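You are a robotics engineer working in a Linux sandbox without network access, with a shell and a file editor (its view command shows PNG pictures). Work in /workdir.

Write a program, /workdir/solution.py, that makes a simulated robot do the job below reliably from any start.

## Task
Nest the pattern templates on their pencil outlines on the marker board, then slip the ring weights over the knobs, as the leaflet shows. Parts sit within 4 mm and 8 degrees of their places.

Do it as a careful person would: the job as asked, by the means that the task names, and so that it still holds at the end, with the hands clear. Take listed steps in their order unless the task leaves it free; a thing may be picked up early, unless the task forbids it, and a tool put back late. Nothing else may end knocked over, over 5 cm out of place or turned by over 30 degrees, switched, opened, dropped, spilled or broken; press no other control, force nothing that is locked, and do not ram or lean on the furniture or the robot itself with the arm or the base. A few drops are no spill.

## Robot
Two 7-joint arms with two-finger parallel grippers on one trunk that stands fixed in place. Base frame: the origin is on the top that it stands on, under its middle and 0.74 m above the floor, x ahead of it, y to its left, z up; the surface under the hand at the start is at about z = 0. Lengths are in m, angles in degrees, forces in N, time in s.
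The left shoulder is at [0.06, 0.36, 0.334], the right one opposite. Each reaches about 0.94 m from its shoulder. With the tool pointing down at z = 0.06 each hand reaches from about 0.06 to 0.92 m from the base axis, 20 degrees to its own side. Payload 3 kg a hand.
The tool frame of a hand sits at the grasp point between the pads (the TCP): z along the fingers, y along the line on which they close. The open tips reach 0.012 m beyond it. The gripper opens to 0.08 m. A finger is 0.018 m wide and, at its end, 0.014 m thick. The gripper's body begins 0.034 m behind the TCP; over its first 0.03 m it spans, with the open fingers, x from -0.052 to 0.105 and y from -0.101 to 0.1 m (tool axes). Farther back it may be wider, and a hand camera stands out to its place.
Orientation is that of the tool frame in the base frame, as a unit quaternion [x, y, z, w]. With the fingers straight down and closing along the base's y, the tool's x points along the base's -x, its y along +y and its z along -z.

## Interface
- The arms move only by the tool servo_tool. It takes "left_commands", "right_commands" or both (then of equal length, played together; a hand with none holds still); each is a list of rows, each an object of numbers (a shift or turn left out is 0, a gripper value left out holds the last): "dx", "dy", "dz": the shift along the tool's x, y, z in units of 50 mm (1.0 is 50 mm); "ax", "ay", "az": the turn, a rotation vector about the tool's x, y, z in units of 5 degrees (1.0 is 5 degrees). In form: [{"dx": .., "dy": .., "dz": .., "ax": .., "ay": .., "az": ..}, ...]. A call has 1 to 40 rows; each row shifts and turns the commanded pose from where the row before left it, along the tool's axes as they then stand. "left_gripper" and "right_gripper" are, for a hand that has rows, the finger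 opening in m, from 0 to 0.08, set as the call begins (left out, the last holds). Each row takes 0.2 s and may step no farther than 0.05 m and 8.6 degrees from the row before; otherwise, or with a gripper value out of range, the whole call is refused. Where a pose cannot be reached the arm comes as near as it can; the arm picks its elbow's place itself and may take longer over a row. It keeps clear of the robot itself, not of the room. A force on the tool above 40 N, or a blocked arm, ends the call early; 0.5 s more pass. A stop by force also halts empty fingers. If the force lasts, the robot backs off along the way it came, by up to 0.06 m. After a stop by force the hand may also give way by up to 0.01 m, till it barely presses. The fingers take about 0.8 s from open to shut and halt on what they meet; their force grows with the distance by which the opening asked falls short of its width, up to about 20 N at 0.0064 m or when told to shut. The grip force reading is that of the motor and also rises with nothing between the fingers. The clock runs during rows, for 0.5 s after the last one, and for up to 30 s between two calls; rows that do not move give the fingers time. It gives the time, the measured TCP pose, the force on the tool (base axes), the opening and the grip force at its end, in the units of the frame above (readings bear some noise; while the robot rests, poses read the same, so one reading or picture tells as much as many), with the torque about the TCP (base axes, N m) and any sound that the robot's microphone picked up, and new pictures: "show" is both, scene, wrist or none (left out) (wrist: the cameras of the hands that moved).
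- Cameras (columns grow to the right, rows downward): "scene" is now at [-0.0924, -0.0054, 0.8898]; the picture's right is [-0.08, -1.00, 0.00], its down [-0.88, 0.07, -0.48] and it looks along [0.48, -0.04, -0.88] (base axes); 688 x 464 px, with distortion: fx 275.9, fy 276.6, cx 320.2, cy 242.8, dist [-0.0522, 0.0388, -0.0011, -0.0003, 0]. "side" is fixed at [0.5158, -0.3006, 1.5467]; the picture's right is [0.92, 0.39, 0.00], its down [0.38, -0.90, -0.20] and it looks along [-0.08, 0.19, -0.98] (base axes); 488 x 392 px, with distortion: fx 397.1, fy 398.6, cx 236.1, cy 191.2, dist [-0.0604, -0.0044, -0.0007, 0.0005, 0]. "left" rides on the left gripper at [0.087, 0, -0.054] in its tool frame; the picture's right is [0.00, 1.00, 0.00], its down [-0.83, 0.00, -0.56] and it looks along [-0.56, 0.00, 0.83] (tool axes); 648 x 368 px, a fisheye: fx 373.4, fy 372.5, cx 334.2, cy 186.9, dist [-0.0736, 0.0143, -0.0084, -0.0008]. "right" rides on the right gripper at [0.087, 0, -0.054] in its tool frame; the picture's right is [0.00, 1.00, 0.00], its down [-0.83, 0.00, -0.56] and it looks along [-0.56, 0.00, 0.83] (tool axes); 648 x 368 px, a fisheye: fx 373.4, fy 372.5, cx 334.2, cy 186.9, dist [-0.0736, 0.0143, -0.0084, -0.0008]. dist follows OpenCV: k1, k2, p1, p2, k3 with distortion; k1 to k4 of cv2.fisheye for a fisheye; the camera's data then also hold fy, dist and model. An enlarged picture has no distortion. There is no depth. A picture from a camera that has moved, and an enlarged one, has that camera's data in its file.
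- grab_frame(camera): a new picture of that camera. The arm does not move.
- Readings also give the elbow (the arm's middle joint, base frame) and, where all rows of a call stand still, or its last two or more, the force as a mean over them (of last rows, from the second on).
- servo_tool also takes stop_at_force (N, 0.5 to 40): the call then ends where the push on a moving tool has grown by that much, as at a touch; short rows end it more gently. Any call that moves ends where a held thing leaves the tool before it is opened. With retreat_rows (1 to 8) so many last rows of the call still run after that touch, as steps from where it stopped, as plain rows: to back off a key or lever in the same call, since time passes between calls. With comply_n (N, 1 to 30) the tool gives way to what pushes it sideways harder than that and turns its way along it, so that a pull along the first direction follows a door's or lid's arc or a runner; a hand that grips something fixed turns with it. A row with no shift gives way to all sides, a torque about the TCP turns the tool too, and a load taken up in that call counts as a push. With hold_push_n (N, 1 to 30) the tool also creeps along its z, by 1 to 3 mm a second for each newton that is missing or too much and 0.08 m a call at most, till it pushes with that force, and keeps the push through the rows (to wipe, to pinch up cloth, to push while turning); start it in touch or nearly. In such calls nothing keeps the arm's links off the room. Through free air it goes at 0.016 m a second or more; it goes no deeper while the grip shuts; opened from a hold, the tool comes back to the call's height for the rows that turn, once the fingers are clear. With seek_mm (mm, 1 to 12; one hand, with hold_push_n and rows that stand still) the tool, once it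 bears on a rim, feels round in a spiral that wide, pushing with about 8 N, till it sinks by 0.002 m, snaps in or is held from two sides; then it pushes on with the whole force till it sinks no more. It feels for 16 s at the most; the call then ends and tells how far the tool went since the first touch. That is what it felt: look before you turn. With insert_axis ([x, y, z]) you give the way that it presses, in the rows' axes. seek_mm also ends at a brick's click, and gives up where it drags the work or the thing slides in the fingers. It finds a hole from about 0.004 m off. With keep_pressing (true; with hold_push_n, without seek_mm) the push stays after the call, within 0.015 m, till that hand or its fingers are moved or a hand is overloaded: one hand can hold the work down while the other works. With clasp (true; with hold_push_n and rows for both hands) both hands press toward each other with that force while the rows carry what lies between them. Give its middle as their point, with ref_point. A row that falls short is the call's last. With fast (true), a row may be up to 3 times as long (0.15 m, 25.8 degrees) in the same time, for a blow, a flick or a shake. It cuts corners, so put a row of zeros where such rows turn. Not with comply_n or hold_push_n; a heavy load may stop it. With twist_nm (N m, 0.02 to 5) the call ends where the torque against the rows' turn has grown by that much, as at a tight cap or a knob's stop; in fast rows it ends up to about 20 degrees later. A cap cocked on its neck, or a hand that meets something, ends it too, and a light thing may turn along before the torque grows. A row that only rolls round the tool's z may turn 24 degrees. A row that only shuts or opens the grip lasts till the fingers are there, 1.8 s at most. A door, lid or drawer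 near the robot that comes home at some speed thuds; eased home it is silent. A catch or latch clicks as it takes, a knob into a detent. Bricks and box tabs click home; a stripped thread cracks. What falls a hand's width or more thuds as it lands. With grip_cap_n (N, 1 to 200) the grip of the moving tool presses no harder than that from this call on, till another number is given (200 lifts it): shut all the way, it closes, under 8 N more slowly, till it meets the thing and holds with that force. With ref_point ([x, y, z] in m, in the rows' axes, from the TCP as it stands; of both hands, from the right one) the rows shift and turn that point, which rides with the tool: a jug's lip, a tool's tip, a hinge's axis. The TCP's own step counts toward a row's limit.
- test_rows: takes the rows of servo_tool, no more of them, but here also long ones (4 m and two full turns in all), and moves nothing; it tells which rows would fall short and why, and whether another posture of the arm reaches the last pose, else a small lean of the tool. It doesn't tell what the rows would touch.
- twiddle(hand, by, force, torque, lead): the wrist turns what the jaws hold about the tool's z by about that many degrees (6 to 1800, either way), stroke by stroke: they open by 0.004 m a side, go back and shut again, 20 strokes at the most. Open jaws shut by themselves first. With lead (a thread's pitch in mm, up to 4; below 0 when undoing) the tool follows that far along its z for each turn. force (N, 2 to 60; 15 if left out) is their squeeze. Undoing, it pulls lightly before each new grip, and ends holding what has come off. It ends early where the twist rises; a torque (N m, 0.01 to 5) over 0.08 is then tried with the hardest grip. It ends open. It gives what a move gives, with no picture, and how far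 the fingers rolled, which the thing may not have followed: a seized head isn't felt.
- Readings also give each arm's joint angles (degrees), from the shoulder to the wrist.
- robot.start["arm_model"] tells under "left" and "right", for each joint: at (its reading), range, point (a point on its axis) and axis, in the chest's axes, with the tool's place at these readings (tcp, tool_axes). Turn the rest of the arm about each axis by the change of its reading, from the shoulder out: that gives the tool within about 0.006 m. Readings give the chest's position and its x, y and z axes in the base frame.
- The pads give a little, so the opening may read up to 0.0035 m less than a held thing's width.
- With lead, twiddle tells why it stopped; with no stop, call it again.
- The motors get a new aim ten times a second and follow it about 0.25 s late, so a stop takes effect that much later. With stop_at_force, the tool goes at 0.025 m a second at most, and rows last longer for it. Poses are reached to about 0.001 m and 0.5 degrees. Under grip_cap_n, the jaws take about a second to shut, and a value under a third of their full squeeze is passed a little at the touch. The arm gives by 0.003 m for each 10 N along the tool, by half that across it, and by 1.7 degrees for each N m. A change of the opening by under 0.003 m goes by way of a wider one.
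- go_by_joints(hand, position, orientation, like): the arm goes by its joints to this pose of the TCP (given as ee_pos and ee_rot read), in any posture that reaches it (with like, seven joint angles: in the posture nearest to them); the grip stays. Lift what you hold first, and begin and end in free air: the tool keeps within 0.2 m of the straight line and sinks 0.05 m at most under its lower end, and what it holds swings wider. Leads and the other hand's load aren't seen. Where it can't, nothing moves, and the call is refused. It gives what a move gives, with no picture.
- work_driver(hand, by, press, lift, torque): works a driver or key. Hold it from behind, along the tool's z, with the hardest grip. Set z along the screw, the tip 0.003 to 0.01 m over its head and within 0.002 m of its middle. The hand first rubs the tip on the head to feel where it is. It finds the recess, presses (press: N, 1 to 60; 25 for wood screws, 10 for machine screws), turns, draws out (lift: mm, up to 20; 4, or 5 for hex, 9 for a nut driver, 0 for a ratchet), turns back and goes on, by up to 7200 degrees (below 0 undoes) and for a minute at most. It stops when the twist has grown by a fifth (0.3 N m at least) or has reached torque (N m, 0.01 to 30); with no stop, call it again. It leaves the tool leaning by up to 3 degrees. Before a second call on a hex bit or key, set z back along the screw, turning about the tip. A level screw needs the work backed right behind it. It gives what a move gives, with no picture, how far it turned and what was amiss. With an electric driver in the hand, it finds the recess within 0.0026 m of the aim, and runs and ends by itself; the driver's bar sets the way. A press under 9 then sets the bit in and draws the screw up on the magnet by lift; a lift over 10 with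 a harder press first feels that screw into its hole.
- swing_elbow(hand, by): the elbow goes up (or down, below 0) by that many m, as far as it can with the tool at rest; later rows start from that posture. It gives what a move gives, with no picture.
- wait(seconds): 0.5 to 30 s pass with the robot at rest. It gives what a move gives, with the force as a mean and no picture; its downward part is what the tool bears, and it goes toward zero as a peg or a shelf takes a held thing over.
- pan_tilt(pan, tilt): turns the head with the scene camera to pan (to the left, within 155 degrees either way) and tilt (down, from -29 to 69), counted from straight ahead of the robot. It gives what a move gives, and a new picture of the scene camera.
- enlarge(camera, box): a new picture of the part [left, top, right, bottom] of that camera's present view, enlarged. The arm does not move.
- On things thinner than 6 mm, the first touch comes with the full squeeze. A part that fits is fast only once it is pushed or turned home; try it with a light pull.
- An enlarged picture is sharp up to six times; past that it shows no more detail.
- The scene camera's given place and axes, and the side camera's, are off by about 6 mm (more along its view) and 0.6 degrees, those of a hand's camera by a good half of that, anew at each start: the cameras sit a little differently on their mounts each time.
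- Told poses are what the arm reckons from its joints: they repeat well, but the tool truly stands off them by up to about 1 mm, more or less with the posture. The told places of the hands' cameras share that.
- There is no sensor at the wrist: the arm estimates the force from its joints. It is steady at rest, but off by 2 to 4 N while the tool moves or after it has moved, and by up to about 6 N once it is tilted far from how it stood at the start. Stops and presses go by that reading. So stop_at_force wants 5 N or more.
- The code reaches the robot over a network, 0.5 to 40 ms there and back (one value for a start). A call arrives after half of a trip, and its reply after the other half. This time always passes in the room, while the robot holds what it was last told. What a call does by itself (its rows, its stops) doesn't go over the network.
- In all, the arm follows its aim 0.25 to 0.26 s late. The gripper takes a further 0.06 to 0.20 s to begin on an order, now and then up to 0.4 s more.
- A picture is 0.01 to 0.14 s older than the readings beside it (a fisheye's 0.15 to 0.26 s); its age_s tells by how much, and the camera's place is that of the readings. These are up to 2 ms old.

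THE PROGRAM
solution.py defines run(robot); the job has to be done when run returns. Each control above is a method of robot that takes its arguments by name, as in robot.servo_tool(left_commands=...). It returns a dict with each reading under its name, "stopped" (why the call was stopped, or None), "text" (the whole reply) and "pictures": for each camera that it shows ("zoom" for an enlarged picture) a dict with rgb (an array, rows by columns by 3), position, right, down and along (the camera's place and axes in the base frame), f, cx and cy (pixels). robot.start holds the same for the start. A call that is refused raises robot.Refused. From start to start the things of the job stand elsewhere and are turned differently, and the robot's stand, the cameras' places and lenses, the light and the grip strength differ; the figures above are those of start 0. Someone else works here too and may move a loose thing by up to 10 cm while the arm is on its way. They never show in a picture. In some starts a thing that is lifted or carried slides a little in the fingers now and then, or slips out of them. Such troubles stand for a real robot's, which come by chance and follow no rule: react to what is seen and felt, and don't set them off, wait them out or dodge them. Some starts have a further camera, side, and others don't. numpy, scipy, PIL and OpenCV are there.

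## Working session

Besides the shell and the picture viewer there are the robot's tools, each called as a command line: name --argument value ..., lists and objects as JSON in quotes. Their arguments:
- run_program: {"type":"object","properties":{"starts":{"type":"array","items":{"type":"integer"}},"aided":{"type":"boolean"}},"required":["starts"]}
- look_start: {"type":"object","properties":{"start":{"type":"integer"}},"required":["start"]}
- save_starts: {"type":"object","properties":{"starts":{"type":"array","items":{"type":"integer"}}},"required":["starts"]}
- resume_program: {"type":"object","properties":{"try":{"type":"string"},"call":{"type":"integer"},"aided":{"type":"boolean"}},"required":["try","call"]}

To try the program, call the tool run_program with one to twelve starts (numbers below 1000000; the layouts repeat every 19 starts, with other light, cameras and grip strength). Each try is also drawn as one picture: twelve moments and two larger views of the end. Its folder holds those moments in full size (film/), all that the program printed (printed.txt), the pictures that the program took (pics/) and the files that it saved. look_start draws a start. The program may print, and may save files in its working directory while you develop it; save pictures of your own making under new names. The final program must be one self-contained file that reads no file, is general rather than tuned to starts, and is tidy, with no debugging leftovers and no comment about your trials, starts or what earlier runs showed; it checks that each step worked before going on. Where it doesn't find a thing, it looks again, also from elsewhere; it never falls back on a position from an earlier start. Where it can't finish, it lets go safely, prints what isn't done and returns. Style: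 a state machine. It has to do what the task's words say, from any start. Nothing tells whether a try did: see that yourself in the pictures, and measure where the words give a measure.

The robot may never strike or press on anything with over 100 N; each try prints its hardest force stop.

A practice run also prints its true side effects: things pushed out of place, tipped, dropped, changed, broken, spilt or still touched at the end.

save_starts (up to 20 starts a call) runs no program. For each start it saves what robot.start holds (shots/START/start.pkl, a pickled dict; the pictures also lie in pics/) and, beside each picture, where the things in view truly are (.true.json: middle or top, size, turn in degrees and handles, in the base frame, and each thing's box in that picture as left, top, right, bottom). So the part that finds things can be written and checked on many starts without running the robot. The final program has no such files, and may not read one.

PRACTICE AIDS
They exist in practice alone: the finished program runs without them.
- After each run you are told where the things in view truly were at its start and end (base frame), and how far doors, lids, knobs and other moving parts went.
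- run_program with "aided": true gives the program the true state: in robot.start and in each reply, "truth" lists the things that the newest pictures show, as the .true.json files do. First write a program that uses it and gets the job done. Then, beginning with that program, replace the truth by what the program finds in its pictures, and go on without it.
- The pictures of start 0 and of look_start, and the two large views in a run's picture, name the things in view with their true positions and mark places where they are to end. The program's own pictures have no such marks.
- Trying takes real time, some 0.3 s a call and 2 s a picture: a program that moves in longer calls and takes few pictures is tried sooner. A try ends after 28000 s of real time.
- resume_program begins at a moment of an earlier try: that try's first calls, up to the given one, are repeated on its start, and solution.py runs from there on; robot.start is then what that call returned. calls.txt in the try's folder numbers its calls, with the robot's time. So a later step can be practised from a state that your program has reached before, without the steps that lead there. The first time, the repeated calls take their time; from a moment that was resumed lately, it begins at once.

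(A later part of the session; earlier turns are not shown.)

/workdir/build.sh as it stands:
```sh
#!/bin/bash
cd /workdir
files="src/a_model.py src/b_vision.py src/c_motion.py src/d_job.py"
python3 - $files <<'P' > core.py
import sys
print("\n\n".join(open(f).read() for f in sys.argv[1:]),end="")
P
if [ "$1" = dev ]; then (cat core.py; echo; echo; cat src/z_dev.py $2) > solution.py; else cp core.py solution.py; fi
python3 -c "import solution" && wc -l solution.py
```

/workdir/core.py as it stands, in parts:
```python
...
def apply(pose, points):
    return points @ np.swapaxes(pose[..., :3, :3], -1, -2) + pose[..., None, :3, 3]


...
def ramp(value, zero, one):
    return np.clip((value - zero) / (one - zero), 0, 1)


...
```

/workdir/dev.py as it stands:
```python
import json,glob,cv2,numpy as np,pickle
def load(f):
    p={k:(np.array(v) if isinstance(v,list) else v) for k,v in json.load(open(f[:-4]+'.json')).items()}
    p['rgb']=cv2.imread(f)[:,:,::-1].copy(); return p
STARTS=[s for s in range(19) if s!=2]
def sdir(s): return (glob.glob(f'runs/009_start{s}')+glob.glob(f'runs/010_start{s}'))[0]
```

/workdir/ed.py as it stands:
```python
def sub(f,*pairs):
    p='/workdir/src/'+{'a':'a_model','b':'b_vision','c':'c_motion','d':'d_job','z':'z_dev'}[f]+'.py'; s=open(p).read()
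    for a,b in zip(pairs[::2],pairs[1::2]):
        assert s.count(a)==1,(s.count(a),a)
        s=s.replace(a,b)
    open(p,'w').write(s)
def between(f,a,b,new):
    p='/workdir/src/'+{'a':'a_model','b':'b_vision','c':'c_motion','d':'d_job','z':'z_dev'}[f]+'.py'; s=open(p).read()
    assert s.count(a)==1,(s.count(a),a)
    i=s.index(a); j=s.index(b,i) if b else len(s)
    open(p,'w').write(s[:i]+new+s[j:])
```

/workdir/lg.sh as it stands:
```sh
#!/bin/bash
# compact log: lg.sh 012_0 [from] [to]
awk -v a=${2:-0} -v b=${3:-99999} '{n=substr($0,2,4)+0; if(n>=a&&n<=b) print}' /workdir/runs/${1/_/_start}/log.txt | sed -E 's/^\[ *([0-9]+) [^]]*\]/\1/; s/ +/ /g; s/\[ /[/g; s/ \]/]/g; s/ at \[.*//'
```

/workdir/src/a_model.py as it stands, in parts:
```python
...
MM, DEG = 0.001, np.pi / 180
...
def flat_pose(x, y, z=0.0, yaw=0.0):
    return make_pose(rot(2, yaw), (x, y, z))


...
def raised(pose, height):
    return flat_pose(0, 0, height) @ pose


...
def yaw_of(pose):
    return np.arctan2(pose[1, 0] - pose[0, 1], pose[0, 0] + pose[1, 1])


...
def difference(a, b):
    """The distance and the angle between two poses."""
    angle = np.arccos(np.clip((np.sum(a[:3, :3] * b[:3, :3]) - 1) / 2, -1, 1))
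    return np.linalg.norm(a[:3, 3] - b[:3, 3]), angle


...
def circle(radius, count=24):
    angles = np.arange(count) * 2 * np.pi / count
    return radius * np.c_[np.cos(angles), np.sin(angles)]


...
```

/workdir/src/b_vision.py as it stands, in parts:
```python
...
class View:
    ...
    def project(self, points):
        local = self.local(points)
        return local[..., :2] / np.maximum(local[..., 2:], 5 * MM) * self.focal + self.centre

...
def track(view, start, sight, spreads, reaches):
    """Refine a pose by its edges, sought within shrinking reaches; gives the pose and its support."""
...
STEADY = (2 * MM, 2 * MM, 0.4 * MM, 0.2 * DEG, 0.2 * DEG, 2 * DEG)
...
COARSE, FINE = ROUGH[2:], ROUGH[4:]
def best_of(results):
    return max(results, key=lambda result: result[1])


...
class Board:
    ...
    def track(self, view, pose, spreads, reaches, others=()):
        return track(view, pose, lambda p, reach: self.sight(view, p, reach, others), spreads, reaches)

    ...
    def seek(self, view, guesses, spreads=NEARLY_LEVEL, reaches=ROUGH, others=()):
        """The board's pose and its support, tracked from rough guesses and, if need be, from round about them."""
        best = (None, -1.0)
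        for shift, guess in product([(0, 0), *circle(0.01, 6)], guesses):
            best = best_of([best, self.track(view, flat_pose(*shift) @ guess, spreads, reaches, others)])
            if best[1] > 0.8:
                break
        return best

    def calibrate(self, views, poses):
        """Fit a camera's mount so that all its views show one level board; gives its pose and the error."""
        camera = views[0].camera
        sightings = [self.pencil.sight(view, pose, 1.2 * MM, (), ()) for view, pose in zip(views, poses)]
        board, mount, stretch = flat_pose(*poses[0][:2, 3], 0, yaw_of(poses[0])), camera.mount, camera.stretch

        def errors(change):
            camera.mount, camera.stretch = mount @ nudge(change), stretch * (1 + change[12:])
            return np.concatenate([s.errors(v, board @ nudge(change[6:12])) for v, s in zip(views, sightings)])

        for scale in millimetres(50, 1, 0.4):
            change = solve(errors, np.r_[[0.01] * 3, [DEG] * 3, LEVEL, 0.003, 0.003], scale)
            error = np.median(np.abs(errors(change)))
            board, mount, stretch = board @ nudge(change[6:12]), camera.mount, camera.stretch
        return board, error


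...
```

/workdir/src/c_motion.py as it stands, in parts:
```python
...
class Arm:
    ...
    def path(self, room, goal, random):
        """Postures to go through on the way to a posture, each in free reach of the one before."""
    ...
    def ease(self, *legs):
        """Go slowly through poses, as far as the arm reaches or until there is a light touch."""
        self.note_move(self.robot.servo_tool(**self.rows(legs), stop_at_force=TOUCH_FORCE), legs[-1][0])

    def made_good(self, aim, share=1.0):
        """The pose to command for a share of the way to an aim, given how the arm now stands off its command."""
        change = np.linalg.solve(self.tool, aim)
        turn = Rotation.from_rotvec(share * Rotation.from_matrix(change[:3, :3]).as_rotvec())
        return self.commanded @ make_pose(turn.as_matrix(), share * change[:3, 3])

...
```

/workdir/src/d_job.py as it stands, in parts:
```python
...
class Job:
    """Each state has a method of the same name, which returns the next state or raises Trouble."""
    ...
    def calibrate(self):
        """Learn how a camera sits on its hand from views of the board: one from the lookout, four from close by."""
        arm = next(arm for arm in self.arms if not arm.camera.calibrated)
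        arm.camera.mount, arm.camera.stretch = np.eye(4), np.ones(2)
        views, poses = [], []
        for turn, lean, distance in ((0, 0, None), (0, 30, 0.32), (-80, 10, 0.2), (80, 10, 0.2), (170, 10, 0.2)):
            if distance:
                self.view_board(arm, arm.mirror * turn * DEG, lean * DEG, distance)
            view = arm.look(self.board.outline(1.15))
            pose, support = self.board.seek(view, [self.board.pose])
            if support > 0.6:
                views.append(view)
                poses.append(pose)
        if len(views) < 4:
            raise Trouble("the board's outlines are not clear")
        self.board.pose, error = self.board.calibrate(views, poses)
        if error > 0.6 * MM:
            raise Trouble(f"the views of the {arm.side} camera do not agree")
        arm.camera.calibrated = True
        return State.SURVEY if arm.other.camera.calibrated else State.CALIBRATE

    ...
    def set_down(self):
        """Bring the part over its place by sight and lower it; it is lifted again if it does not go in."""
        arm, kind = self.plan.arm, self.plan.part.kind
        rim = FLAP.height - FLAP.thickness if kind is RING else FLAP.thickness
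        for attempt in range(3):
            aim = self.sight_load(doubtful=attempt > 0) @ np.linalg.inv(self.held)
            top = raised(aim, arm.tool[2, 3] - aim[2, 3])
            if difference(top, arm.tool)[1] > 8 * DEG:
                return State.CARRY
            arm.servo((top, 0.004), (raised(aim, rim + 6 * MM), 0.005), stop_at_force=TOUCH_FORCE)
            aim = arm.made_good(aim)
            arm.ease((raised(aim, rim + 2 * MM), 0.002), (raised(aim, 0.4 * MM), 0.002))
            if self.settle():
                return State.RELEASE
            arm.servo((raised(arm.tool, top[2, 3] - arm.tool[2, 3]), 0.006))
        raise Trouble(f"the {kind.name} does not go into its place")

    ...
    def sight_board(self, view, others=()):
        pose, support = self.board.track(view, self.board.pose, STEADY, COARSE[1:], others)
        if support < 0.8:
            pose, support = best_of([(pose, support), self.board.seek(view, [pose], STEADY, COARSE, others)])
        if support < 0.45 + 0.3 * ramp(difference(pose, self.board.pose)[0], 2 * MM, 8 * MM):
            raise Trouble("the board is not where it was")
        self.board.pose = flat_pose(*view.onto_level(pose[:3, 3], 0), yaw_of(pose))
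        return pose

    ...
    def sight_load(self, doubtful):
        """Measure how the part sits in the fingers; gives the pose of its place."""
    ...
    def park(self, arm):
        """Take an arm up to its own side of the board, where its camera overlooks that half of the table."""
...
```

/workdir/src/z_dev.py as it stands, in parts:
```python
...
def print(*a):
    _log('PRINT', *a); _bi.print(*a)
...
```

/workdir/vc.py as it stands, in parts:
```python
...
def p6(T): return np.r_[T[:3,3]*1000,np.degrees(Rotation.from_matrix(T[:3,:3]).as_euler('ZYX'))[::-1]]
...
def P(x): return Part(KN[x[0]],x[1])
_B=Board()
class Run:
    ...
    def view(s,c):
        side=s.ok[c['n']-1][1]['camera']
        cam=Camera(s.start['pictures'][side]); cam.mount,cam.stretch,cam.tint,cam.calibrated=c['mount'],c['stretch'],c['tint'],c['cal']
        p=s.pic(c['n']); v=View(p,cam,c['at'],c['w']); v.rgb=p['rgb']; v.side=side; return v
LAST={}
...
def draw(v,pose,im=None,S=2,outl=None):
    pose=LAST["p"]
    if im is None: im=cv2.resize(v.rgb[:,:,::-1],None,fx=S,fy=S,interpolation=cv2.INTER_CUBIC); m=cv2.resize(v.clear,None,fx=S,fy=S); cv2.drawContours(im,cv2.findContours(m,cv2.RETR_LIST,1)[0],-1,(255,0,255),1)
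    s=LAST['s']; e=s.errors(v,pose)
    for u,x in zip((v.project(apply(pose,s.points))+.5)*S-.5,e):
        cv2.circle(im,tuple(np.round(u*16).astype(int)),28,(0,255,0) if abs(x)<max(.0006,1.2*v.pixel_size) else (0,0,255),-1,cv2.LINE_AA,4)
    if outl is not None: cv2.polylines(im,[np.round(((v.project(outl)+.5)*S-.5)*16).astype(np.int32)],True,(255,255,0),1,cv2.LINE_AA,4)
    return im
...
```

```bash
cd /workdir && python3 vc.py 034_30030 26 102 && ./lg.sh 034_30030 | awk '$1>=380 && $1<=460' | grep -v "recognise\|^[0-9]* go " | cut -c1-170
```

```text
26 board 0.58 358 592 [341.36 -90.26  -7.56   0.06   0.05 -90.12]
102 part 0.96 69 72 [268.72 -18.19  72.76  -0.09   0.14  89.01]
102 board 0.72 167 232 [341.49 -92.15  -0.29   0.04   0.06 -91.48]
381 measure v381 sleeve tab [0.98, 0.68] face 0.99 c 0.98 d [-0.11 -0.41 -0.] [-0. -0. -0.1]
381 GRASP
384 CARRY
386 SET_DOWN
388 load v388 sup 0.78 d [0.16 0.65 0.01] [-0.04 0.03 -0.48]
388 board v388 sup 0.97 d [-1.32 1.86 -0.1] [-0.11 0.05 -0.21]
388 LOAD vs goal [1.56 -1.94 64.45] [0.3 -0.07 -0.22] misfit 2.65 w 13.2 F 1.6
390 servo_tool stopped in row 6 (right hand): the force on the tool changed by as much as was asked; the commanded pose now lies on the row's line, as far along as the to
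390 SETTLE False 0 [-0.32 0.87 4.45] [-0.13 0.06 0.29] h 4.1
391 arrival [0.51 -0.81 -0.3] [0.02 0.12 0.02]
393 load v393 sup 0.88 d [-0.05 0.11 -0.03] [-0.05 0.04 -0.24]
393 SEEK v393 sup 0.92 d [-0.45 -0.42 0.25] [-2.26 0.86 0.36]
393 board v393 sup 0.96 d [-0.19 -0.14 -0.12] [-0.11 0.05 -0.02]
393 LOAD vs goal [-0.07 -0.03 64.93] [-2.47 0.87 0.65] misfit 0.79 w 13.0 F -1.5
394 arrival [0.52 -0.4 -0.77] [-0.09 0.13 0.2]
395 servo_tool stopped in row 6 (right hand): the force on the tool changed by as much as was asked; the commanded pose now lies on the row's line, as far along as the to
395 SETTLE False 0 [0.44 0.73 3.75] [0.08 0.46 0.34] h 3.4
396 arrival [1.84 0.98 0.43] [0.44 0.03 0.4]
398 load v398 sup 0.95 d [-0.01 0.06 0.01] [0.01 0.01 -0.59]
398 SEEK v398 sup 0.96 d [-0.16 0.24 -0.16] [0.58 -0.15 -0.67]
398 board v398 sup 0.96 d [-0.08 -0.12 -0.21] [-0.13 0.09 0.01]
398 LOAD vs goal [-1.06 -0.46 64.85] [0.55 -0.2 -0.74] misfit 1.61 w 13.0 F 0.0
399 arrival [1.58 0.56 -0.36] [0.57 -0.17 0.35]
400 servo_tool stopped in row 6 (right hand): the force on the tool changed by as much as was asked; the commanded pose now lies on the row's line, as far along as the to
400 SETTLE False 0 [0.39 0.5 3.85] [0.23 0.37 -0.11] h 3.3
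401 arrival [0.8 0.03 -0.16] [0.53 0.37 0.05]
401 PRINT SET_DOWN: the sleeve tab does not go into its place
401 RECOVER
403 CARRY
405 SET_ASIDE
406 servo_tool stopped in row 19 (right hand): the force on the tool changed by as much as was asked; the commanded pose now lies on the row's line, as far along as the t
406 RELEASE
408 CHOOSE
408 INSPECT
413 board v413 sup 0.91 d [1.81 -1.66 -0.13] [-0.03 -0.09 0.1]
413 SEAT pocket flap [1.0, 1.0] face 1.00 [0.03 0.27 0.] [0. -0. 0.03] misfit 0.30
413 SEAT pocket flap [1.0, 1.0] face 1.00 [-0.08 0.18 0.] [0. 0. -0.] misfit 0.20
413 SEAT vent gusset [0.96, 0.95] face 1.00 [-0.24 0.67 0.] [-0. -0. 0.19] misfit 0.77
413 SEAT vent gusset [0.94, 0.94] face 1.00 [-0.44 -0.36 0.] [0. -0. -0.28] misfit 0.69
413 SEAT diamond gusset [1.0, 1.0] face 1.00 [0.48 0.78 -0.] [0. -0. 0.5] misfit 1.12
413 SEAT pocket flap [0.93, 0.94] face 1.00 [-0.16 0.03 0.] [0. 0. 0.36] misfit 0.57
413 SEAT pocket flap [1.0, 1.0] face 1.00 [0.07 0.21 0.] [-0. -0. 0.05] misfit 0.27
413 SEAT zip guard [0.98, 0.98] face 1.00 [-0.04 -0.27 0.] [0. 0. 0.06] misfit 0.32
413 SEAT cuff [0.82, 0.81] face 1.00 [0.3 -0.24 0.] [0. 0. 0.37] misfit 0.92
413 CHOOSE
413 PLAN sleeve tab right cost 0.53 lean 12 from [553.84 -586.14 0.] to [432.17 -171.6] slot [-26. 28. 3. 120. -12. 43. -24.]
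413 APPROACH
418 measure v418 sleeve tab [0.99, 0.73] face 1.00 c 0.99 d [0.27 0.34 0.] [-0. 0. -1.2]
418 GRASP
421 CARRY
424 SET_DOWN
426 load v426 sup 0.98 d [-0.02 -0.14 -0.07] [-0.01 0.02 -0.24]
426 board v426 sup 0.98 d [-1.96 1.76 -0.1] [-0.07 -0.01 -0.1]
426 LOAD vs goal [1.57 -3.13 63.83] [0.19 -0.08 -0.19] misfit 3.62 w 13.2 F -0.3
430 load v430 sup 0.98 d [-0.02 -0.12 -0.08] [0. 0.02 0.1]
430 board v430 sup 0.98 d [-0.16 -0.15 -0.13] [-0.12 0.09 0.03]
430 LOAD vs goal [0.36 -0.47 0.6] [-0.16 -0.04 0.39] misfit 1.00 w 13.2 F 2.6
431 SETTLE True 3 [-0.48 -0.18 0.48] [-0.19 0.06 -0.16] h 0.0
431 RELEASE
435 board v435 sup 0.77 d [0.05 -0.12 -0.11] [0.03 -0.07 0.1]
435 board v435 sup 0.78 d [-0.01 0.02 -0.08] [0.05 -0.06 -0.01]
435 board v435 sup 0.19 d [0.33 3.28 -0.16] [-0.01 0.04 0.15]
435 board v435 sup 0.47 d [-3.23 -4.73 0.21] [0.04 -0.21 0.04]
435 board v435 sup 0.48 d [-3.41 5.18 0.25] [0.05 -0.18 0.09]
435 board v435 sup 0.25 d [0.05 -3.47 -0.23] [-0.08 0.02 0.24]
435 board v435 sup 0.78 d [-8.72 4.78 -0.05] [0.06 -0.04 0.02]
435 board v435 sup 0.78 d [-8.51 -5.16 -0.09] [0.04 -0.05 -0.01]
435 SEAT sleeve tab [0.97, 0.9] face 1.00 [-0.61 0.83 -0.] [-0. 0. -0.18] misfit 1.22
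435 CHOOSE
435 PLAN placket right cost 0.45 lean 12 from [459.88 -368.39 6.] to [436.86 -39.89] slot [-1. 12. -0. 148. -0. 32. -0.]
435 APPROACH
439 measure v439 placket [1.0, 0.7] face 1.00 c 1.00 d [0.43 -3.04 -0.] [-0. -0. -0.17]
439 GRASP
442 CARRY
444 SET_DOWN
446 load v446 sup 1.00 d [-0.03 0.16 -0.02] [-0.04 0.02 0.03]
446 board v446 sup 0.79 d [0.14 -2.2 -0.24] [-0.08 -0.1 -0.09]
446 board v446 sup 0.80 d [-0.04 -0.01 -0.03] [-0.03 -0.06 -0.01]
446 board v446 sup 0.15 d [0.31 0.91 -0.08] [-0.01 -0.04 -0.02]
446 board v446 sup 0.81 d [8.59 -4.8 -0.03] [-0.01 -0.12 -0.03]
446 LOAD vs goal [0.06 1.39 64.78] [0.25 0.1 0.09] misfit 1.64 w 13.2 F -0.1
450 load v450 sup 1.00 d [-0.01 0.29 0.02] [-0.06 0.01 -0.11]
450 board v450 sup 0.92 d [0.28 -0.05 -0.01] [-0.14 -0.09 0.]
450 LOAD vs goal [-0.76 0.61 1.02] [-0.28 -0.39 -0.03] misfit 1.02 w 13.2 F 2.7
453 arrival [0.89 -0.48 0.33] [0.03 -0.13 0.17]
454 SETTLE True 6 [-0.12 0.47 0.5] [-0.14 0.08 0.08] h 0.2
454 RELEASE
458 board v458 sup 0.70 d [0.07 -0.17 -0.09] [-0.13 -0.16 0.05]
458 board v458 sup 0.70 d [-0.08 -0.02 0.05] [-0.05 -0.08 -0.01]
458 board v458 sup 0.70 d [0.18 -9.99 0.02] [-0.05 -0.07 -0.01]
458 board v458 sup 0.71 d [8.55 -4.81 0.04] [-0.05 -0.13 -0.03]
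458 board v458 sup 0.71 d [8.31 5.17 0.07] [-0.04 -0.13 -0.03]
458 board v458 sup 0.23 d [-0.18 -2.19 -0.13] [-0.02 0.02 -0.07]
458 board v458 sup 0.69 d [-8.69 4.78 0.07] [-0.06 -0.02 0.01]
458 board v458 sup 0.68 d [-8.43 -5.19 0.03] [-0.06 -0.01 0.02]
458 SEAT placket [0.93, 0.25] face 1.00 False
458 PRINT RELEASE: the placket does not sit in its place
458 RECOVER
460 SURVEY
```

View /tmp/a.png

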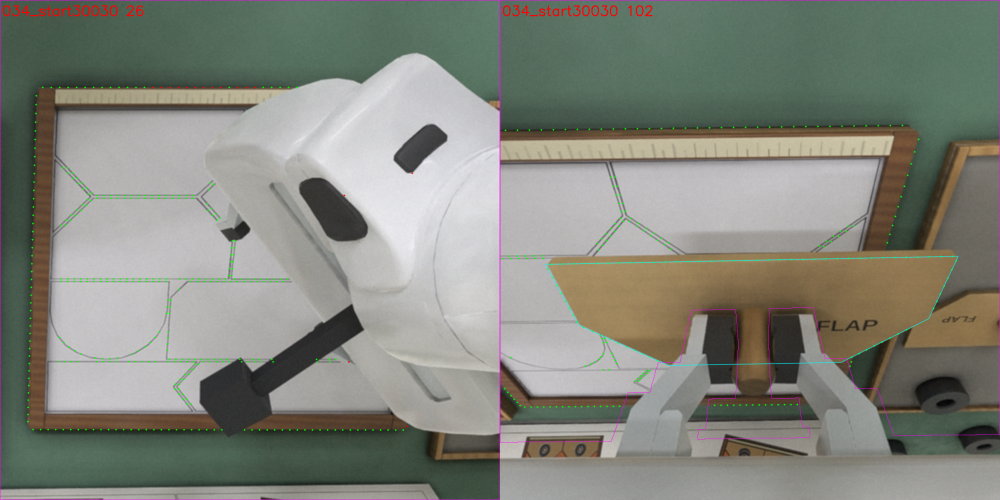

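```bash
cd /workdir && python3 vc.py 034_30030 435 446 450 458 && ./lg.sh 034_30030 | awk '$1>=460 && $1<=530' | grep -v "recognise\|^[0-9]* go \|ring weight" | cut -c1-170
```

```text
435 board 0.78 305 316 [343.67 -88.59  -0.19   0.07  -0.13 -91.33]
435 part 0.97 78 79 [ 434.64 -169.1     8.9     0.07   -0.13  -91.51]
446 part 1.0 67 67 [437.16 -39.82  72.98   0.15  -0.12 -91.36]
446 board 0.81 304 331 [341.49 -88.64  -0.25  -0.1   -0.21 -91.45]
450 part 1.0 67 67 [436.27 -39.44   9.5   -0.42  -0.48 -91.48]
450 board 0.92 247 257 [341.45 -88.84  -0.01  -0.14  -0.09 -91.45]
458 board 0.71 352 449 [341.24 -88.67  -0.    -0.17  -0.29 -91.44]
458 part 0.92 76 80 [436.84 -39.51   8.25  -0.17  -0.29 -91.4 ]
460 SURVEY
468 board v468 sup 0.88 d [1.29 1.4 -0.18] [-0.14 -0.01 1.14]
468 board [341.24 -88.67 0.] [0. 0. -91.44] leaflet [522.04 -127. 0.] [0. 0. 0.79] table [753.05 523.44] 2
468 FIND_PARTS
472 SEEK v472 sup 0.62 d [-0. -0. -0.] [0.01 0. 0.]
472 SEEK v472 sup 0.64 d [-0.46 2.16 -0.11] [-18.1 -4.85 -1.35]
472 measure v472 pocket flap [0.67, 0.44] face -1.00 NONE
474 SEEK v474 sup 0.65 d [-0. 0. -0.01] [0. -0. 0.]
474 SEEK v474 sup 0.64 d [-1.32 1.16 3.72] [-18.38 -8.58 -2.52]
474 measure v474 pocket flap [0.67, 0.37] face -1.00 NONE
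476 SEEK v476 sup 0.54 d [-5.13 -0. -0.01] [0. 0. -0.01]
476 SEEK v476 sup 0.69 d [-4.71 2.01 0.88] [-18.73 2.14 0.62]
476 measure v476 pocket flap [0.53, 0.44] face -1.00 NONE
478 SEEK v478 sup 0.65 d [-0. 0. -0.] [0.01 0. 0.]
478 SEEK v478 sup 0.63 d [-0.02 2.71 -2.18] [-17.59 -7.56 -2.22]
478 measure v478 pocket flap [0.67, 0.43] face -1.00 NONE
482 SEEK v482 sup 0.39 d [-4.45 -0. -0.] [0. -0. -0.]
482 SEEK v482 sup 0.64 d [0.06 2.6 -1.43] [-18.08 2.57 0.78]
482 measure v482 pocket flap [0.39, 0.24] face -1.00 NONE
484 SEEK v484 sup 0.55 d [-0. -0. -0.] [0.01 0.01 -0.]
484 SEEK v484 sup 0.68 d [6.4 -1.1 -3.57] [12.03 -11.62 3.55]
484 measure v484 placket [0.55, 0.56] face -1.00 NONE
484 LOOSE 5 ['ring', 'ring', 'ring', 'ring', 'ring']
484 EXAMINE
487 measure v487 placket [1.0, 0.72] face 1.00 c 1.00 d [0.28 0.41 0.] [-0. -0. -0.09]
487 FIND_TOPPLED
487 CHOOSE
487 PLAN placket right cost 0.43 lean 12 from [434.9 -40.28 8.8] to [601.02 -529.88] SPARE [34. 22. 6. 130. 0. 40. 11.]
487 APPROACH
491 measure v491 placket [1.0, 0.68] face 1.00 c 1.00 d [-0.22 1.1 -0.] [0. 0. 0.15]
491 GRASP
494 CARRY
496 arrival [-1.21 0.23 0.26] [-0.23 -0.01 0.07]
497 SET_ASIDE
498 RELEASE
500 CHOOSE
500 INSPECT
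505 board v505 sup 0.90 d [1.6 1.15 -0.08] [-0.01 -0.1 0.09]
505 SEAT pocket flap [1.0, 1.0] face 1.00 [-0. 0.25 0.] [0. -0. 0.] misfit 0.25
505 SEAT pocket flap [1.0, 1.0] face 1.00 [-0.02 0.17 0.] [0. 0. 0.01] misfit 0.19
505 SEAT vent gusset [0.95, 0.95] face 1.00 [-0.3 0.63 0.] [-0. -0. 0.45] misfit 0.86
505 SEAT vent gusset [0.94, 0.92] face 1.00 [-0.39 -0.38 0.] [0. -0. -0.71] misfit 0.86
505 SEAT diamond gusset [1.0, 1.0] face 1.00 [0.46 0.77 -0.] [0. -0. 0.4] misfit 1.07
505 SEAT pocket flap [0.91, 0.91] face 1.00 [-0.12 0.06 0.] [0. 0. 0.39] misfit 0.62
505 SEAT pocket flap [1.0, 1.0] face 1.00 [0.05 0.16 0.] [-0. -0. 0.04] misfit 0.21
505 SEAT zip guard [1.0, 1.0] face 1.00 [0.07 -0.25 0.] [-0. 0. 0.05] misfit 0.31
505 SEAT cuff [0.87, 0.85] face 1.00 [0.24 -0.57 0.] [0. 0. 0.08] misfit 0.75
505 SEAT sleeve tab [0.96, 0.95] face 1.00 [-0.91 0.96 0.] [-0. -0. 0.01] misfit 1.34
505 CHOOSE
505 PLAN placket right cost 0.43 lean 12 from [601.02 -529.88 0.] to [435.52 -41.48] slot [-11. 31. -6. 114. -0. 46. -16.]
505 APPROACH
510 measure v510 placket [1.0, 0.71] face 1.00 c 1.00 d [-0.11 -0.09 -0.] [-0. -0. 0.08]
510 GRASP
513 arrival [0.61 0.9 0.02] [0. 0. -0.]
513 CARRY
516 SET_DOWN
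518 load v518 sup 0.93 d [0.1 -0.15 -0.03] [-0.01 0.02 -0.31]
518 board v518 sup 0.93 d [-1.79 -1.19 -0.12] [-0.09 0.01 -0.11]
518 LOAD vs goal [2.5 0.28 64.03] [0.28 -0.24 -0.04] misfit 2.56 w 13.0 F 1.5
522 load v522 sup 0.93 d [-0.05 0.09 -0.01] [-0.01 -0.01 -0.16]
522 board v522 sup 0.96 d [0.1 0.06 -0.06] [-0.17 -0. 0.05]
522 LOAD vs goal [0.15 0.23 0.61] [-0.04 0.29 -0.28] misfit 0.70 w 13.0 F 1.2
522 SETTLE True 2 [0.2 0.14 0.62] [-0. 0.29 -0.09] h 0.3
522 RELEASE
526 board v526 sup 0.80 d [-0.29 -0.07 0.1] [-0.09 0.07 -0.07]
526 board v526 sup 0.81 d [0.02 0. 0.08] [-0.09 0.03 0.]
526 SEAT placket [1.0, 1.0] face 1.00 [0.13 0.88 0.] [-0. 0. -0.1] misfit 1.04
526 CHOOSE
526 INSPECT
530 board v530 sup 0.92 d [1.9 0.84 -0.07] [-0.08 -0.05 0.11]
530 SEAT pocket flap [1.0, 1.0] face 1.00 [-0.06 0.24 0.] [0. -0. -0.01] misfit 0.25
530 SEAT pocket flap [1.0, 1.0] face 1.00 [-0.01 0.16 0.] [0. 0. -0.] misfit 0.17
530 SEAT vent gusset [0.95, 0.96] face 1.00 [-0.4 0.78 0.] [-0. -0. 0.4] misfit 1.03
530 SEAT vent gusset [0.94, 0.95] face 1.00 [-0.31 -0.49 0.] [0. -0. -0.55] misfit 0.81
530 SEAT diamond gusset [1.0, 1.0] face 1.00 [0.45 0.81 -0.] [0. -0. 0.45] misfit 1.11
530 SEAT pocket flap [0.94, 0.94] face 1.00 [-0.04 0.04 0.] [0. 0. 0.39] misfit 0.56
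530 SEAT pocket flap [1.0, 1.0] face 1.00 [0.08 0.16 0.] [0. -0. 0.03] misfit 0.21
530 SEAT zip guard [0.98, 0.98] face 1.00 [0. -0.27 0.] [-0. 0. 0.06] misfit 0.32
530 SEAT cuff [0.84, 0.84] face 1.00 [0.14 -0.6 0.] [0. 0. 0.08] misfit 0.74
530 SEAT sleeve tab [0.97, 0.92] face 1.00 [-0.82 0.97 0.] [-0. -0. 0.06] misfit 1.33
530 SEAT placket [1.0, 1.0] face 1.00 [-0.33 0.99 0.] [-0. 0. -0.12] misfit 1.23
530 CHOOSE
530 APPROACH
```

View /tmp/a.png

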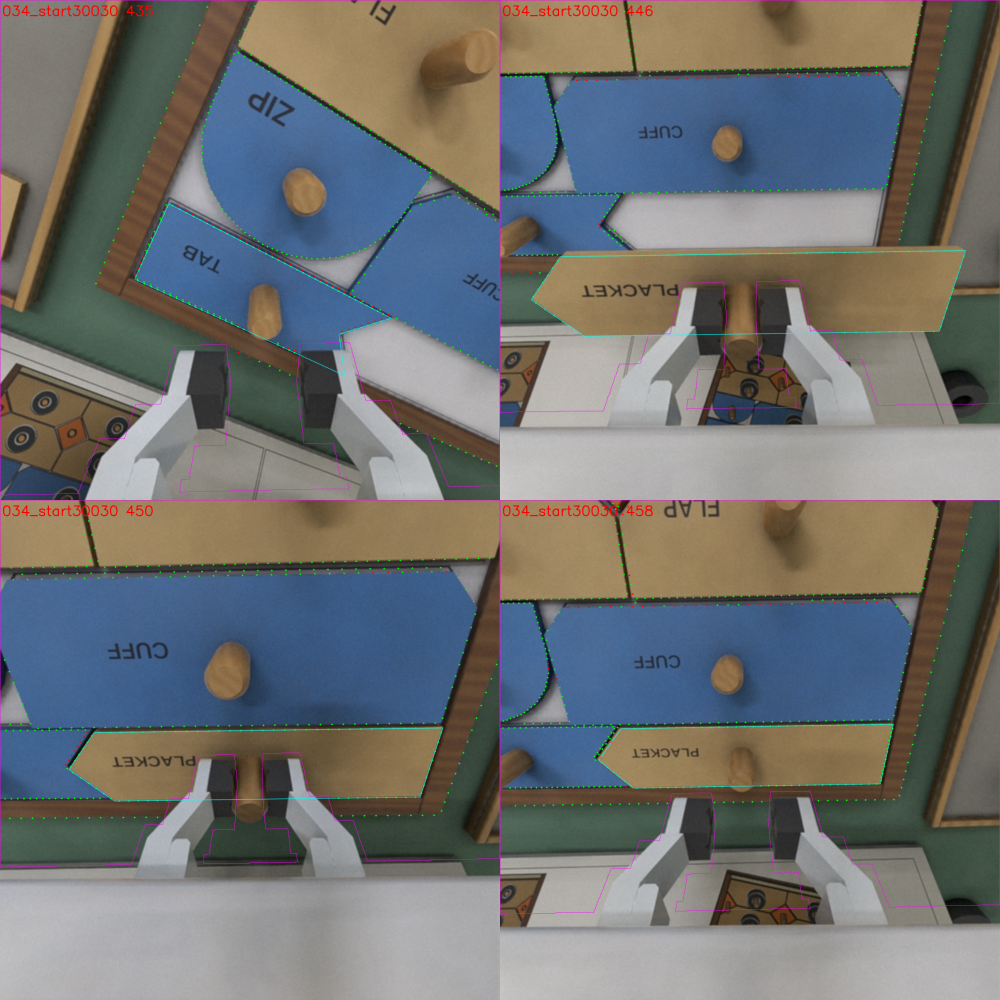

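```bash
cd /workdir && cat > /tmp/e.py <<'E'
import sys; sys.path.insert(0,'/workdir')
from ed import *
between('b','        best = (None, -1.0)\n        for shift, guess in product([(0, 0), *circle(0.01, 6)], guesses):','    def calibrate(self, views','''        best = (None, -1.0)
        for shift, guess in product([(0, 0), *circle(0.01, 6)], guesses):
            best = best_of([best, self.track(view, flat_pose(*shift) @ guess, spreads, reaches, others)])
            if best[1] > 0.8:
                return best
        one_line_off = (best[0] @ flat_pose(*shift) for shift in circle(2.5 * MM, 4))
        return best_of([best, *(self.track(view, guess, spreads, FINE[1:], others) for guess in one_line_off)])

''')
sub('d','''        arm.camera.mount, arm.camera.stretch = np.eye(4), np.ones(2)
''','''        arm.camera.mount, arm.camera.stretch = np.eye(4), np.ones(2)
        self.park(arm.other)
''','''            aim = arm.made_good(aim)
            arm.ease((raised(aim, rim + 2''','''            if attempt:
                aim = self.sight_load(doubtful=False) @ np.linalg.inv(self.held)
            aim = arm.made_good(aim)
            arm.ease((raised(aim, rim + 2''')
E
python3 /tmp/e.py && ./build.sh dev && grep -n "def circle" -A4 src/a_model.py && grep -n "def made_good" -A14 src/c_motion.py && grep -n "def ease" -A22 src/c_motion.py && cat > tsb.py <<'E'
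from vc import *
from vc import _B
import time
rng=np.random.default_rng(1)
res=[]
class J: board=_B
for d in sorted(glob.glob('runs/03[014]_*'))[int(sys.argv[1])::2]:
    R=Run(d); best={}; first={}
    for c in R.cases:
        if c['what']=='board' and c['state'] in('SET_DOWN','RELEASE','INSPECT'):
            first.setdefault(c['n'],c)
            if c['n'] not in best or c['args'][-1]>best[c['n']]['args'][-1]: best[c['n']]=c
    cs=[c for c in best.values() if c['args'][-1]<0.8 or rng.random()<0.25]
    for c in cs:
        v=R.view(c); a=c['args']
        for sl,x in zip(_B.slots,a[4]): sl.seat=x
        others=[P(x) for x in a[3]]; true=a[-2]
        for k,r in enumerate((0,rng.uniform(.0015,.004),rng.uniform(.004,.016))):
            ang=yaw_of(true)+rng.integers(4)*np.pi/2+rng.normal()*.15
            _B.pose=flat_pose(r*np.cos(ang),r*np.sin(ang))@first[c['n']]['args'][0]
            t=time.time()
            try: e=difference(Job.sight_board(J,v,others),true)[0]*1000
            except Trouble: e=None
            res.append((d[5:],c['n'],k,e,time.time()-t))
pickle.dump(res,open(f'/tmp/tsb{sys.argv[1]}.pkl','wb'))
E
(python3 tsb.py 0 & python3 tsb.py 1; wait); python3 - <<'E'
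import pickle,numpy as np
res=pickle.load(open('/tmp/tsb0.pkl','rb'))+pickle.load(open('/tmp/tsb1.pkl','rb'))
for k in range(3):
    o=[r for r in res if r[2]==k]
    print(k,len(o),'t',np.percentile([r[4] for r in o],[50,95,100]).round(2),'rej',sum(r[3] is None for r in o),[(r[0],r[1],round(float(r[3]),1)) for r in o if r[3] and r[3]>1.5])
E
```

```text
2149 solution.py
98:def circle(radius, count=24):
99-    angles = np.arange(count) * 2 * np.pi / count
100-    return radius * np.c_[np.cos(angles), np.sin(angles)]
101-
102-
402:    def made_good(self, aim, share=1.0):
403-        """The pose to command for a share of the way to an aim, given how the arm now stands off its command."""
404-        change = np.linalg.solve(self.tool, aim)
405-        turn = Rotation.from_rotvec(share * Rotation.from_matrix(change[:3, :3]).as_rotvec())
406-        return self.commanded @ make_pose(turn.as_matrix(), share * change[:3, 3])
407-
408-    def set_fingers(self, width):
409-        still = {self.side + "_commands": [{"dx": 0.0}] * 3, self.side + "_gripper": float(width)}
410-        self.note(self.robot.servo_tool(**still))
411-
412-    def rest(self, seconds=0.5):
413-        self.note(self.robot.wait(seconds=seconds))
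414-
415-    def look(self, points=None):
416-        """Come to rest and take an enlarged picture of these points, or a wide one."""
398:    def ease(self, *legs):
399-        """Go slowly through poses, as far as the arm reaches or until there is a light touch."""
400-        self.note_move(self.robot.servo_tool(**self.rows(legs), stop_at_force=TOUCH_FORCE), legs[-1][0])
401-
402-    def made_good(self, aim, share=1.0):
403-        """The pose to command for a share of the way to an aim, given how the arm now stands off its command."""
404-        change = np.linalg.solve(self.tool, aim)
405-        turn = Rotation.from_rotvec(share * Rotation.from_matrix(change[:3, :3]).as_rotvec())
406-        return self.commanded @ make_pose(turn.as_matrix(), share * change[:3, 3])
407-
408-    def set_fingers(self, width):
409-        still = {self.side + "_commands": [{"dx": 0.0}] * 3, self.side + "_gripper": float(width)}
410-        self.note(self.robot.servo_tool(**still))
411-
412-    def rest(self, seconds=0.5):
413-        self.note(self.robot.wait(seconds=seconds))
414-
415-    def look(self, points=None):
416-        """Come to rest and take an enlarged picture of these points, or a wide one."""
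417-        self.rest()
418-        camera = self.camera
419-        box = (camera.wide_box() if points is None else
420-               camera.box_around(apply(np.linalg.inv(self.tool @ CAMERA_ON_TOOL @ camera.mount), points)))
0 458 t [0.22 1.65 4.16] rej 1 []
1 458 t [0.22 1.51 3.1 ] rej 1 [('031_start30012', 237, 2.2), ('034_start30044', 253, 3.6)]
2 458 t [0.78 2.6  4.35] rej 11 [('031_start30012', 237, 17.8), ('034_start30045', 101, 6.0), ('030_start30003', 175, 12.2), ('030_start30007', 143, 1.8), ('030_start30007', 365, 8.2), ('031_start30013', 263, 12.0), ('034_start30044', 257, 6.0)]
```

```bash
cd /workdir && python3 - <<'E'
import pickle
res=pickle.load(open('/tmp/tsb0.pkl','rb'))+pickle.load(open('/tmp/tsb1.pkl','rb'))
print([r[:3] for r in res if r[3] is None and r[2]<2])
E
python3 vc.py 031_30012 237 034_30044 253 034_30045 101 030_30007 365
```

```text
[('034_start30030', 102, 0), ('034_start30030', 102, 1)]
237 part 0.93 27 29 [369.65  88.03   9.09  -0.02   0.09  -6.76]
237 board 0.95 36 38 [249.59 154.2   -0.02   0.01   0.01  -6.46]
253 part 0.78 18 23 [273.4   33.79  60.9    0.04  -0.17 -92.66]
253 board 1.0 33 33 [331.01 158.66  -0.    -0.     0.   -92.45]
101 part 1.0 75 75 [265.57 178.03  72.31   0.2   -0.21  87.47]
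101 board 1.0 99 99 [344.46 104.94  -0.01   0.02  -0.05 -92.91]
365 part 0.97 70 70 [439.54 153.7    8.89  -0.03   0.06 -92.99]
365 board 0.99 150 151 [344.49 106.76  -0.19  -0.17  -0.06 -92.63]
```

View /tmp/a.png

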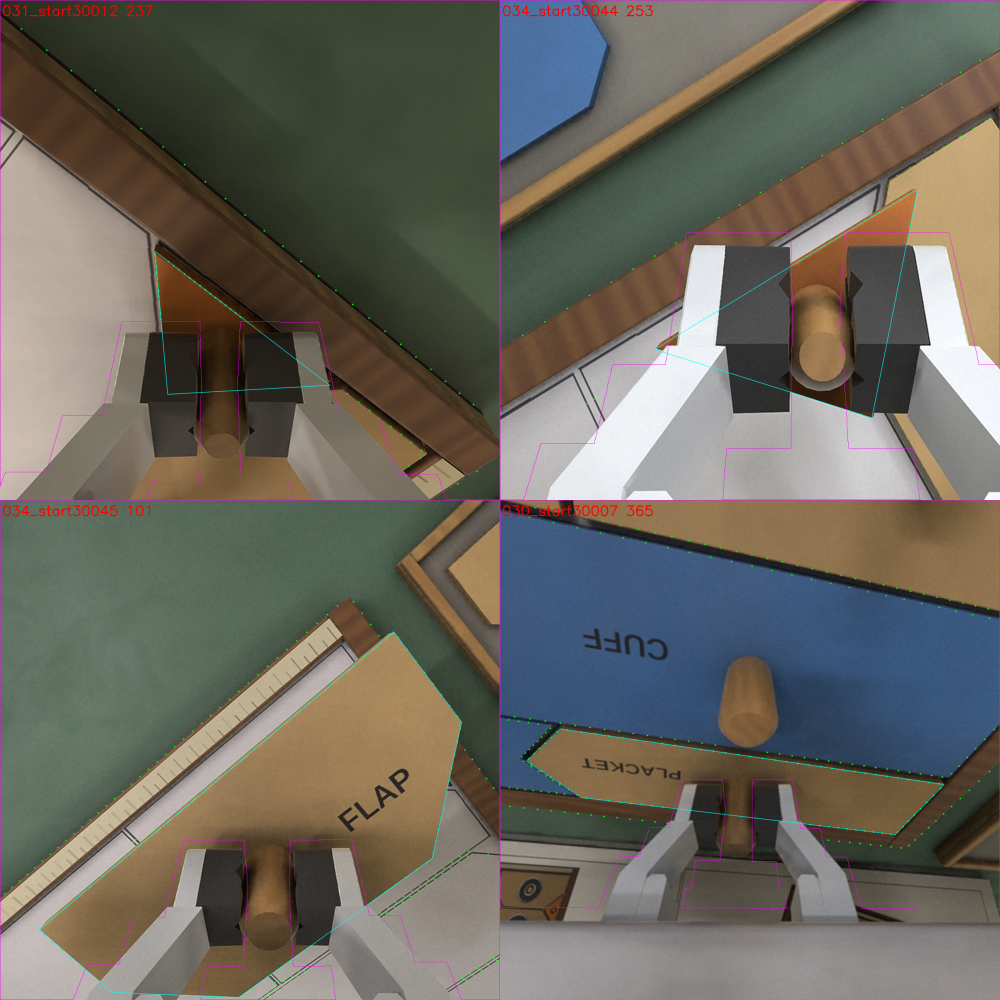

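```bash
cd /workdir && cat > /tmp/t.py <<'E'
import sys; sys.path.insert(0,'/workdir')
from vc import *
from vc import _B
R=Run('034_30030'); cs=[c for c in R.cases if c['n']==102 and c['what']=='board']; c=max(cs,key=lambda c:c['args'][-1]); v=R.view(c); a=c['args']; o=[P(x) for x in a[3]]
for sl,x in zip(_B.slots,a[4]): sl.seat=x
for dx in np.arange(-5,5.1,1.25):
    for re in (FINE[1:],FINE):
        p,s=_B.track(v,a[-2]@flat_pose(dx*MM,0),STEADY,re,o); print(dx,len(re),round(s,2),p6(p),len(LAST['s'].points),LAST['s'].sought)
E
python3 /tmp/t.py
```

```text
-5.0 2 0.33 [341.64 -87.15  -0.31   0.02   0.1  -91.48] 77 230
-5.0 3 0.33 [341.65 -87.15  -0.31   0.02   0.11 -91.48] 77 229
-3.75 2 0.34 [341.61 -88.63  -0.32   0.02   0.11 -91.48] 80 233
-3.75 3 0.72 [341.53 -92.14  -0.33   0.05   0.07 -91.47] 167 232
-2.5 2 0.71 [341.54 -92.14  -0.34   0.05   0.09 -91.46] 167 234
-2.5 3 0.72 [341.53 -92.15  -0.33   0.05   0.07 -91.47] 167 232
-1.25 2 0.72 [341.54 -92.16  -0.34   0.05   0.07 -91.48] 166 231
-1.25 3 0.72 [341.53 -92.16  -0.33   0.05   0.07 -91.47] 167 232
0.0 2 0.72 [341.54 -92.17  -0.34   0.05   0.07 -91.48] 166 231
0.0 3 0.72 [341.54 -92.17  -0.34   0.05   0.07 -91.48] 166 231
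1.25 2 0.72 [341.54 -92.18  -0.34   0.05   0.07 -91.48] 166 231
1.25 3 0.72 [341.54 -92.18  -0.34   0.05   0.07 -91.48] 166 231
2.5 2 0.72 [341.54 -92.19  -0.35   0.05   0.07 -91.48] 166 231
2.5 3 0.72 [341.54 -92.19  -0.35   0.05   0.07 -91.48] 166 231
3.75 2 0.33 [341.42 -95.9   -0.33   0.02   0.11 -91.48] 78 233
3.75 3 0.72 [341.55 -92.2   -0.35   0.05   0.07 -91.48] 166 231
5.0 2 0.35 [341.29 -98.88  -0.29   0.02   0.06 -91.52] 81 234
5.0 3 0.35 [341.29 -98.89  -0.29   0.01   0.07 -91.52] 81 234
```

```bash
cd /workdir && cat >> /tmp/t.py <<'E'
p,s=_B.track(v,a[-2],STEADY,FINE,o); im=draw(v,p,S=3)
for u in (v.project(apply(p,_B.pencil.points))+.5)*3-.5: cv2.circle(im,tuple(np.round(u*16).astype(int)),16,(0,0,255),-1,cv2.LINE_AA,4)
print(im.shape); h=im.shape[0]; cv2.imwrite('/tmp/a.png',cv2.resize(im[h//5:h*9//10],None,fx=1300/h,fy=1300/h,interpolation=cv2.INTER_AREA))
E
python3 /tmp/t.py | tail -1
```

```text
(1944, 1944, 3)
```

View /tmp/a.png

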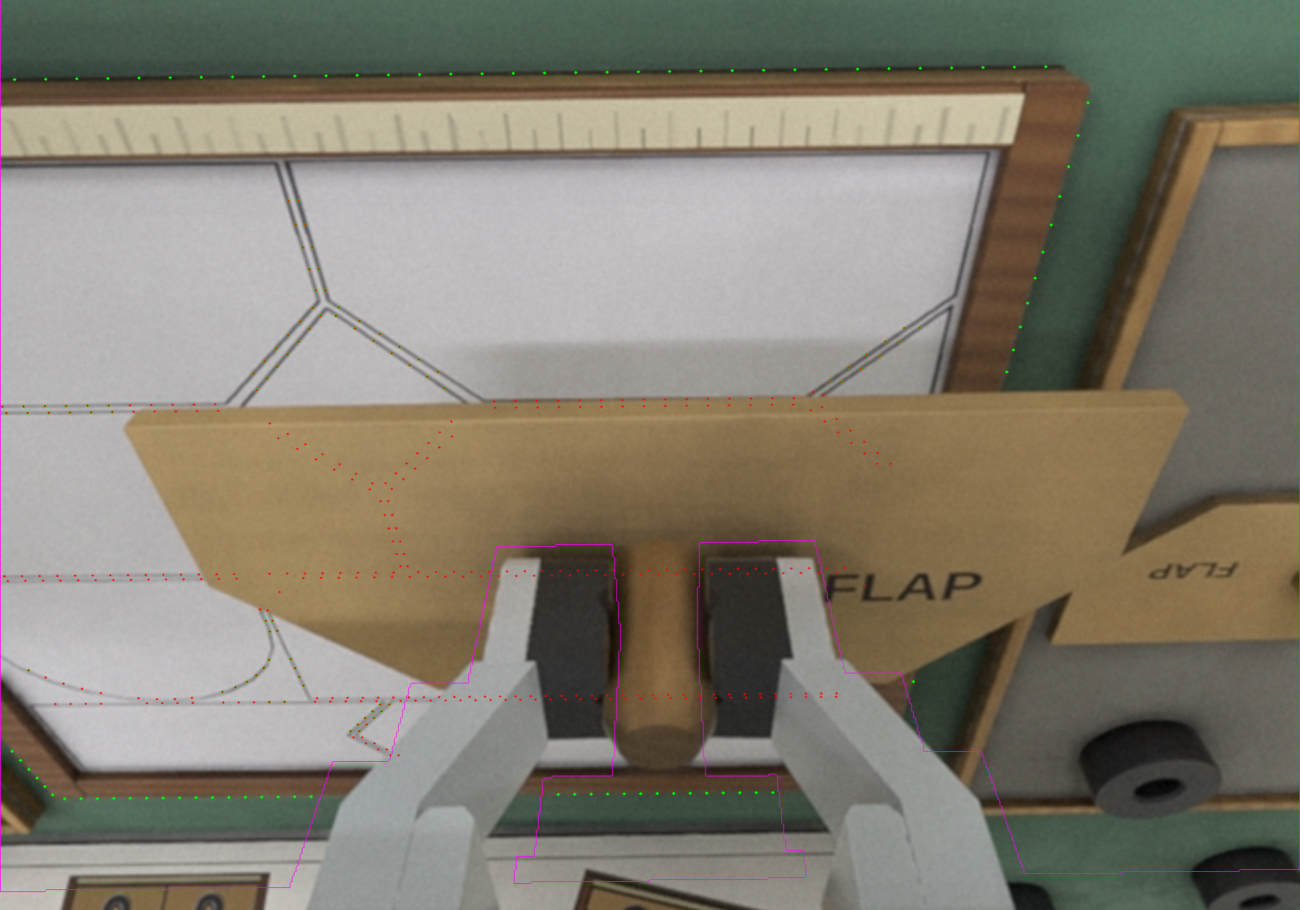

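```bash
cd /workdir && cat > /tmp/e.py <<'E'
import sys; sys.path.insert(0,'/workdir')
from ed import *
between('b','                return best\n        one_line_off','    def calibrate(self, views','''                break
        return best

''')
sub('d','support < 0.45 + 0.3 * ramp(','support < 0.45 + 0.2 * ramp(',
'''it is lifted again if it does not go in."""''','''if it does not go in, lift it and look more closely."""''')
E
python3 /tmp/e.py && ./build.sh dev && python3 tidy.py | head -3 | cut -c1-200 && grep -n "def set_down" -A20 src/d_job.py && grep -n "def seek(self" -A9 src/b_vision.py
```

```text
2148 solution.py
['slack: float = 20 * MM  # How much lower it may hang once it slides or tips in the fingers.', "# The leaflet's steps: kind, x and y of the knob in mm and turn in degrees, the board's ruler at -y.", 
336:    def set_down(self):
337-        """Bring the part over its place by sight and lower it; if it does not go in, lift it and look more closely."""
338-        arm, kind = self.plan.arm, self.plan.part.kind
339-        rim = FLAP.height - FLAP.thickness if kind is RING else FLAP.thickness
340-        for attempt in range(3):
341-            aim = self.sight_load(doubtful=attempt > 0) @ np.linalg.inv(self.held)
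342-            top = raised(aim, arm.tool[2, 3] - aim[2, 3])
343-            if difference(top, arm.tool)[1] > 8 * DEG:
344-                return State.CARRY
345-            arm.servo((top, 0.004), (raised(aim, rim + 6 * MM), 0.005), stop_at_force=TOUCH_FORCE)
346-            if attempt:
347-                aim = self.sight_load(doubtful=False) @ np.linalg.inv(self.held)
348-            aim = arm.made_good(aim)
349-            arm.ease((raised(aim, rim + 2 * MM), 0.002), (raised(aim, 0.4 * MM), 0.002))
350-            if self.settle():
351-                return State.RELEASE
352-            arm.servo((raised(arm.tool, top[2, 3] - arm.tool[2, 3]), 0.006))
353-        raise Trouble(f"the {kind.name} does not go into its place")
354-
355-    def release(self):
356-        arm, part, slot = self.plan.arm, self.plan.part, self.plan.slot
513:    def seek(self, view, guesses, spreads=NEARLY_LEVEL, reaches=ROUGH, others=()):
514-        """The board's pose and its support, tracked from rough guesses and, if need be, from round about them."""
515-        best = (None, -1.0)
516-        for shift, guess in product([(0, 0), *circle(0.01, 6)], guesses):
517-            best = best_of([best, self.track(view, flat_pose(*shift) @ guess, spreads, reaches, others)])
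518-            if best[1] > 0.8:
519-                break
520-        return best
521-
522-    def calibrate(self, views, poses):
```

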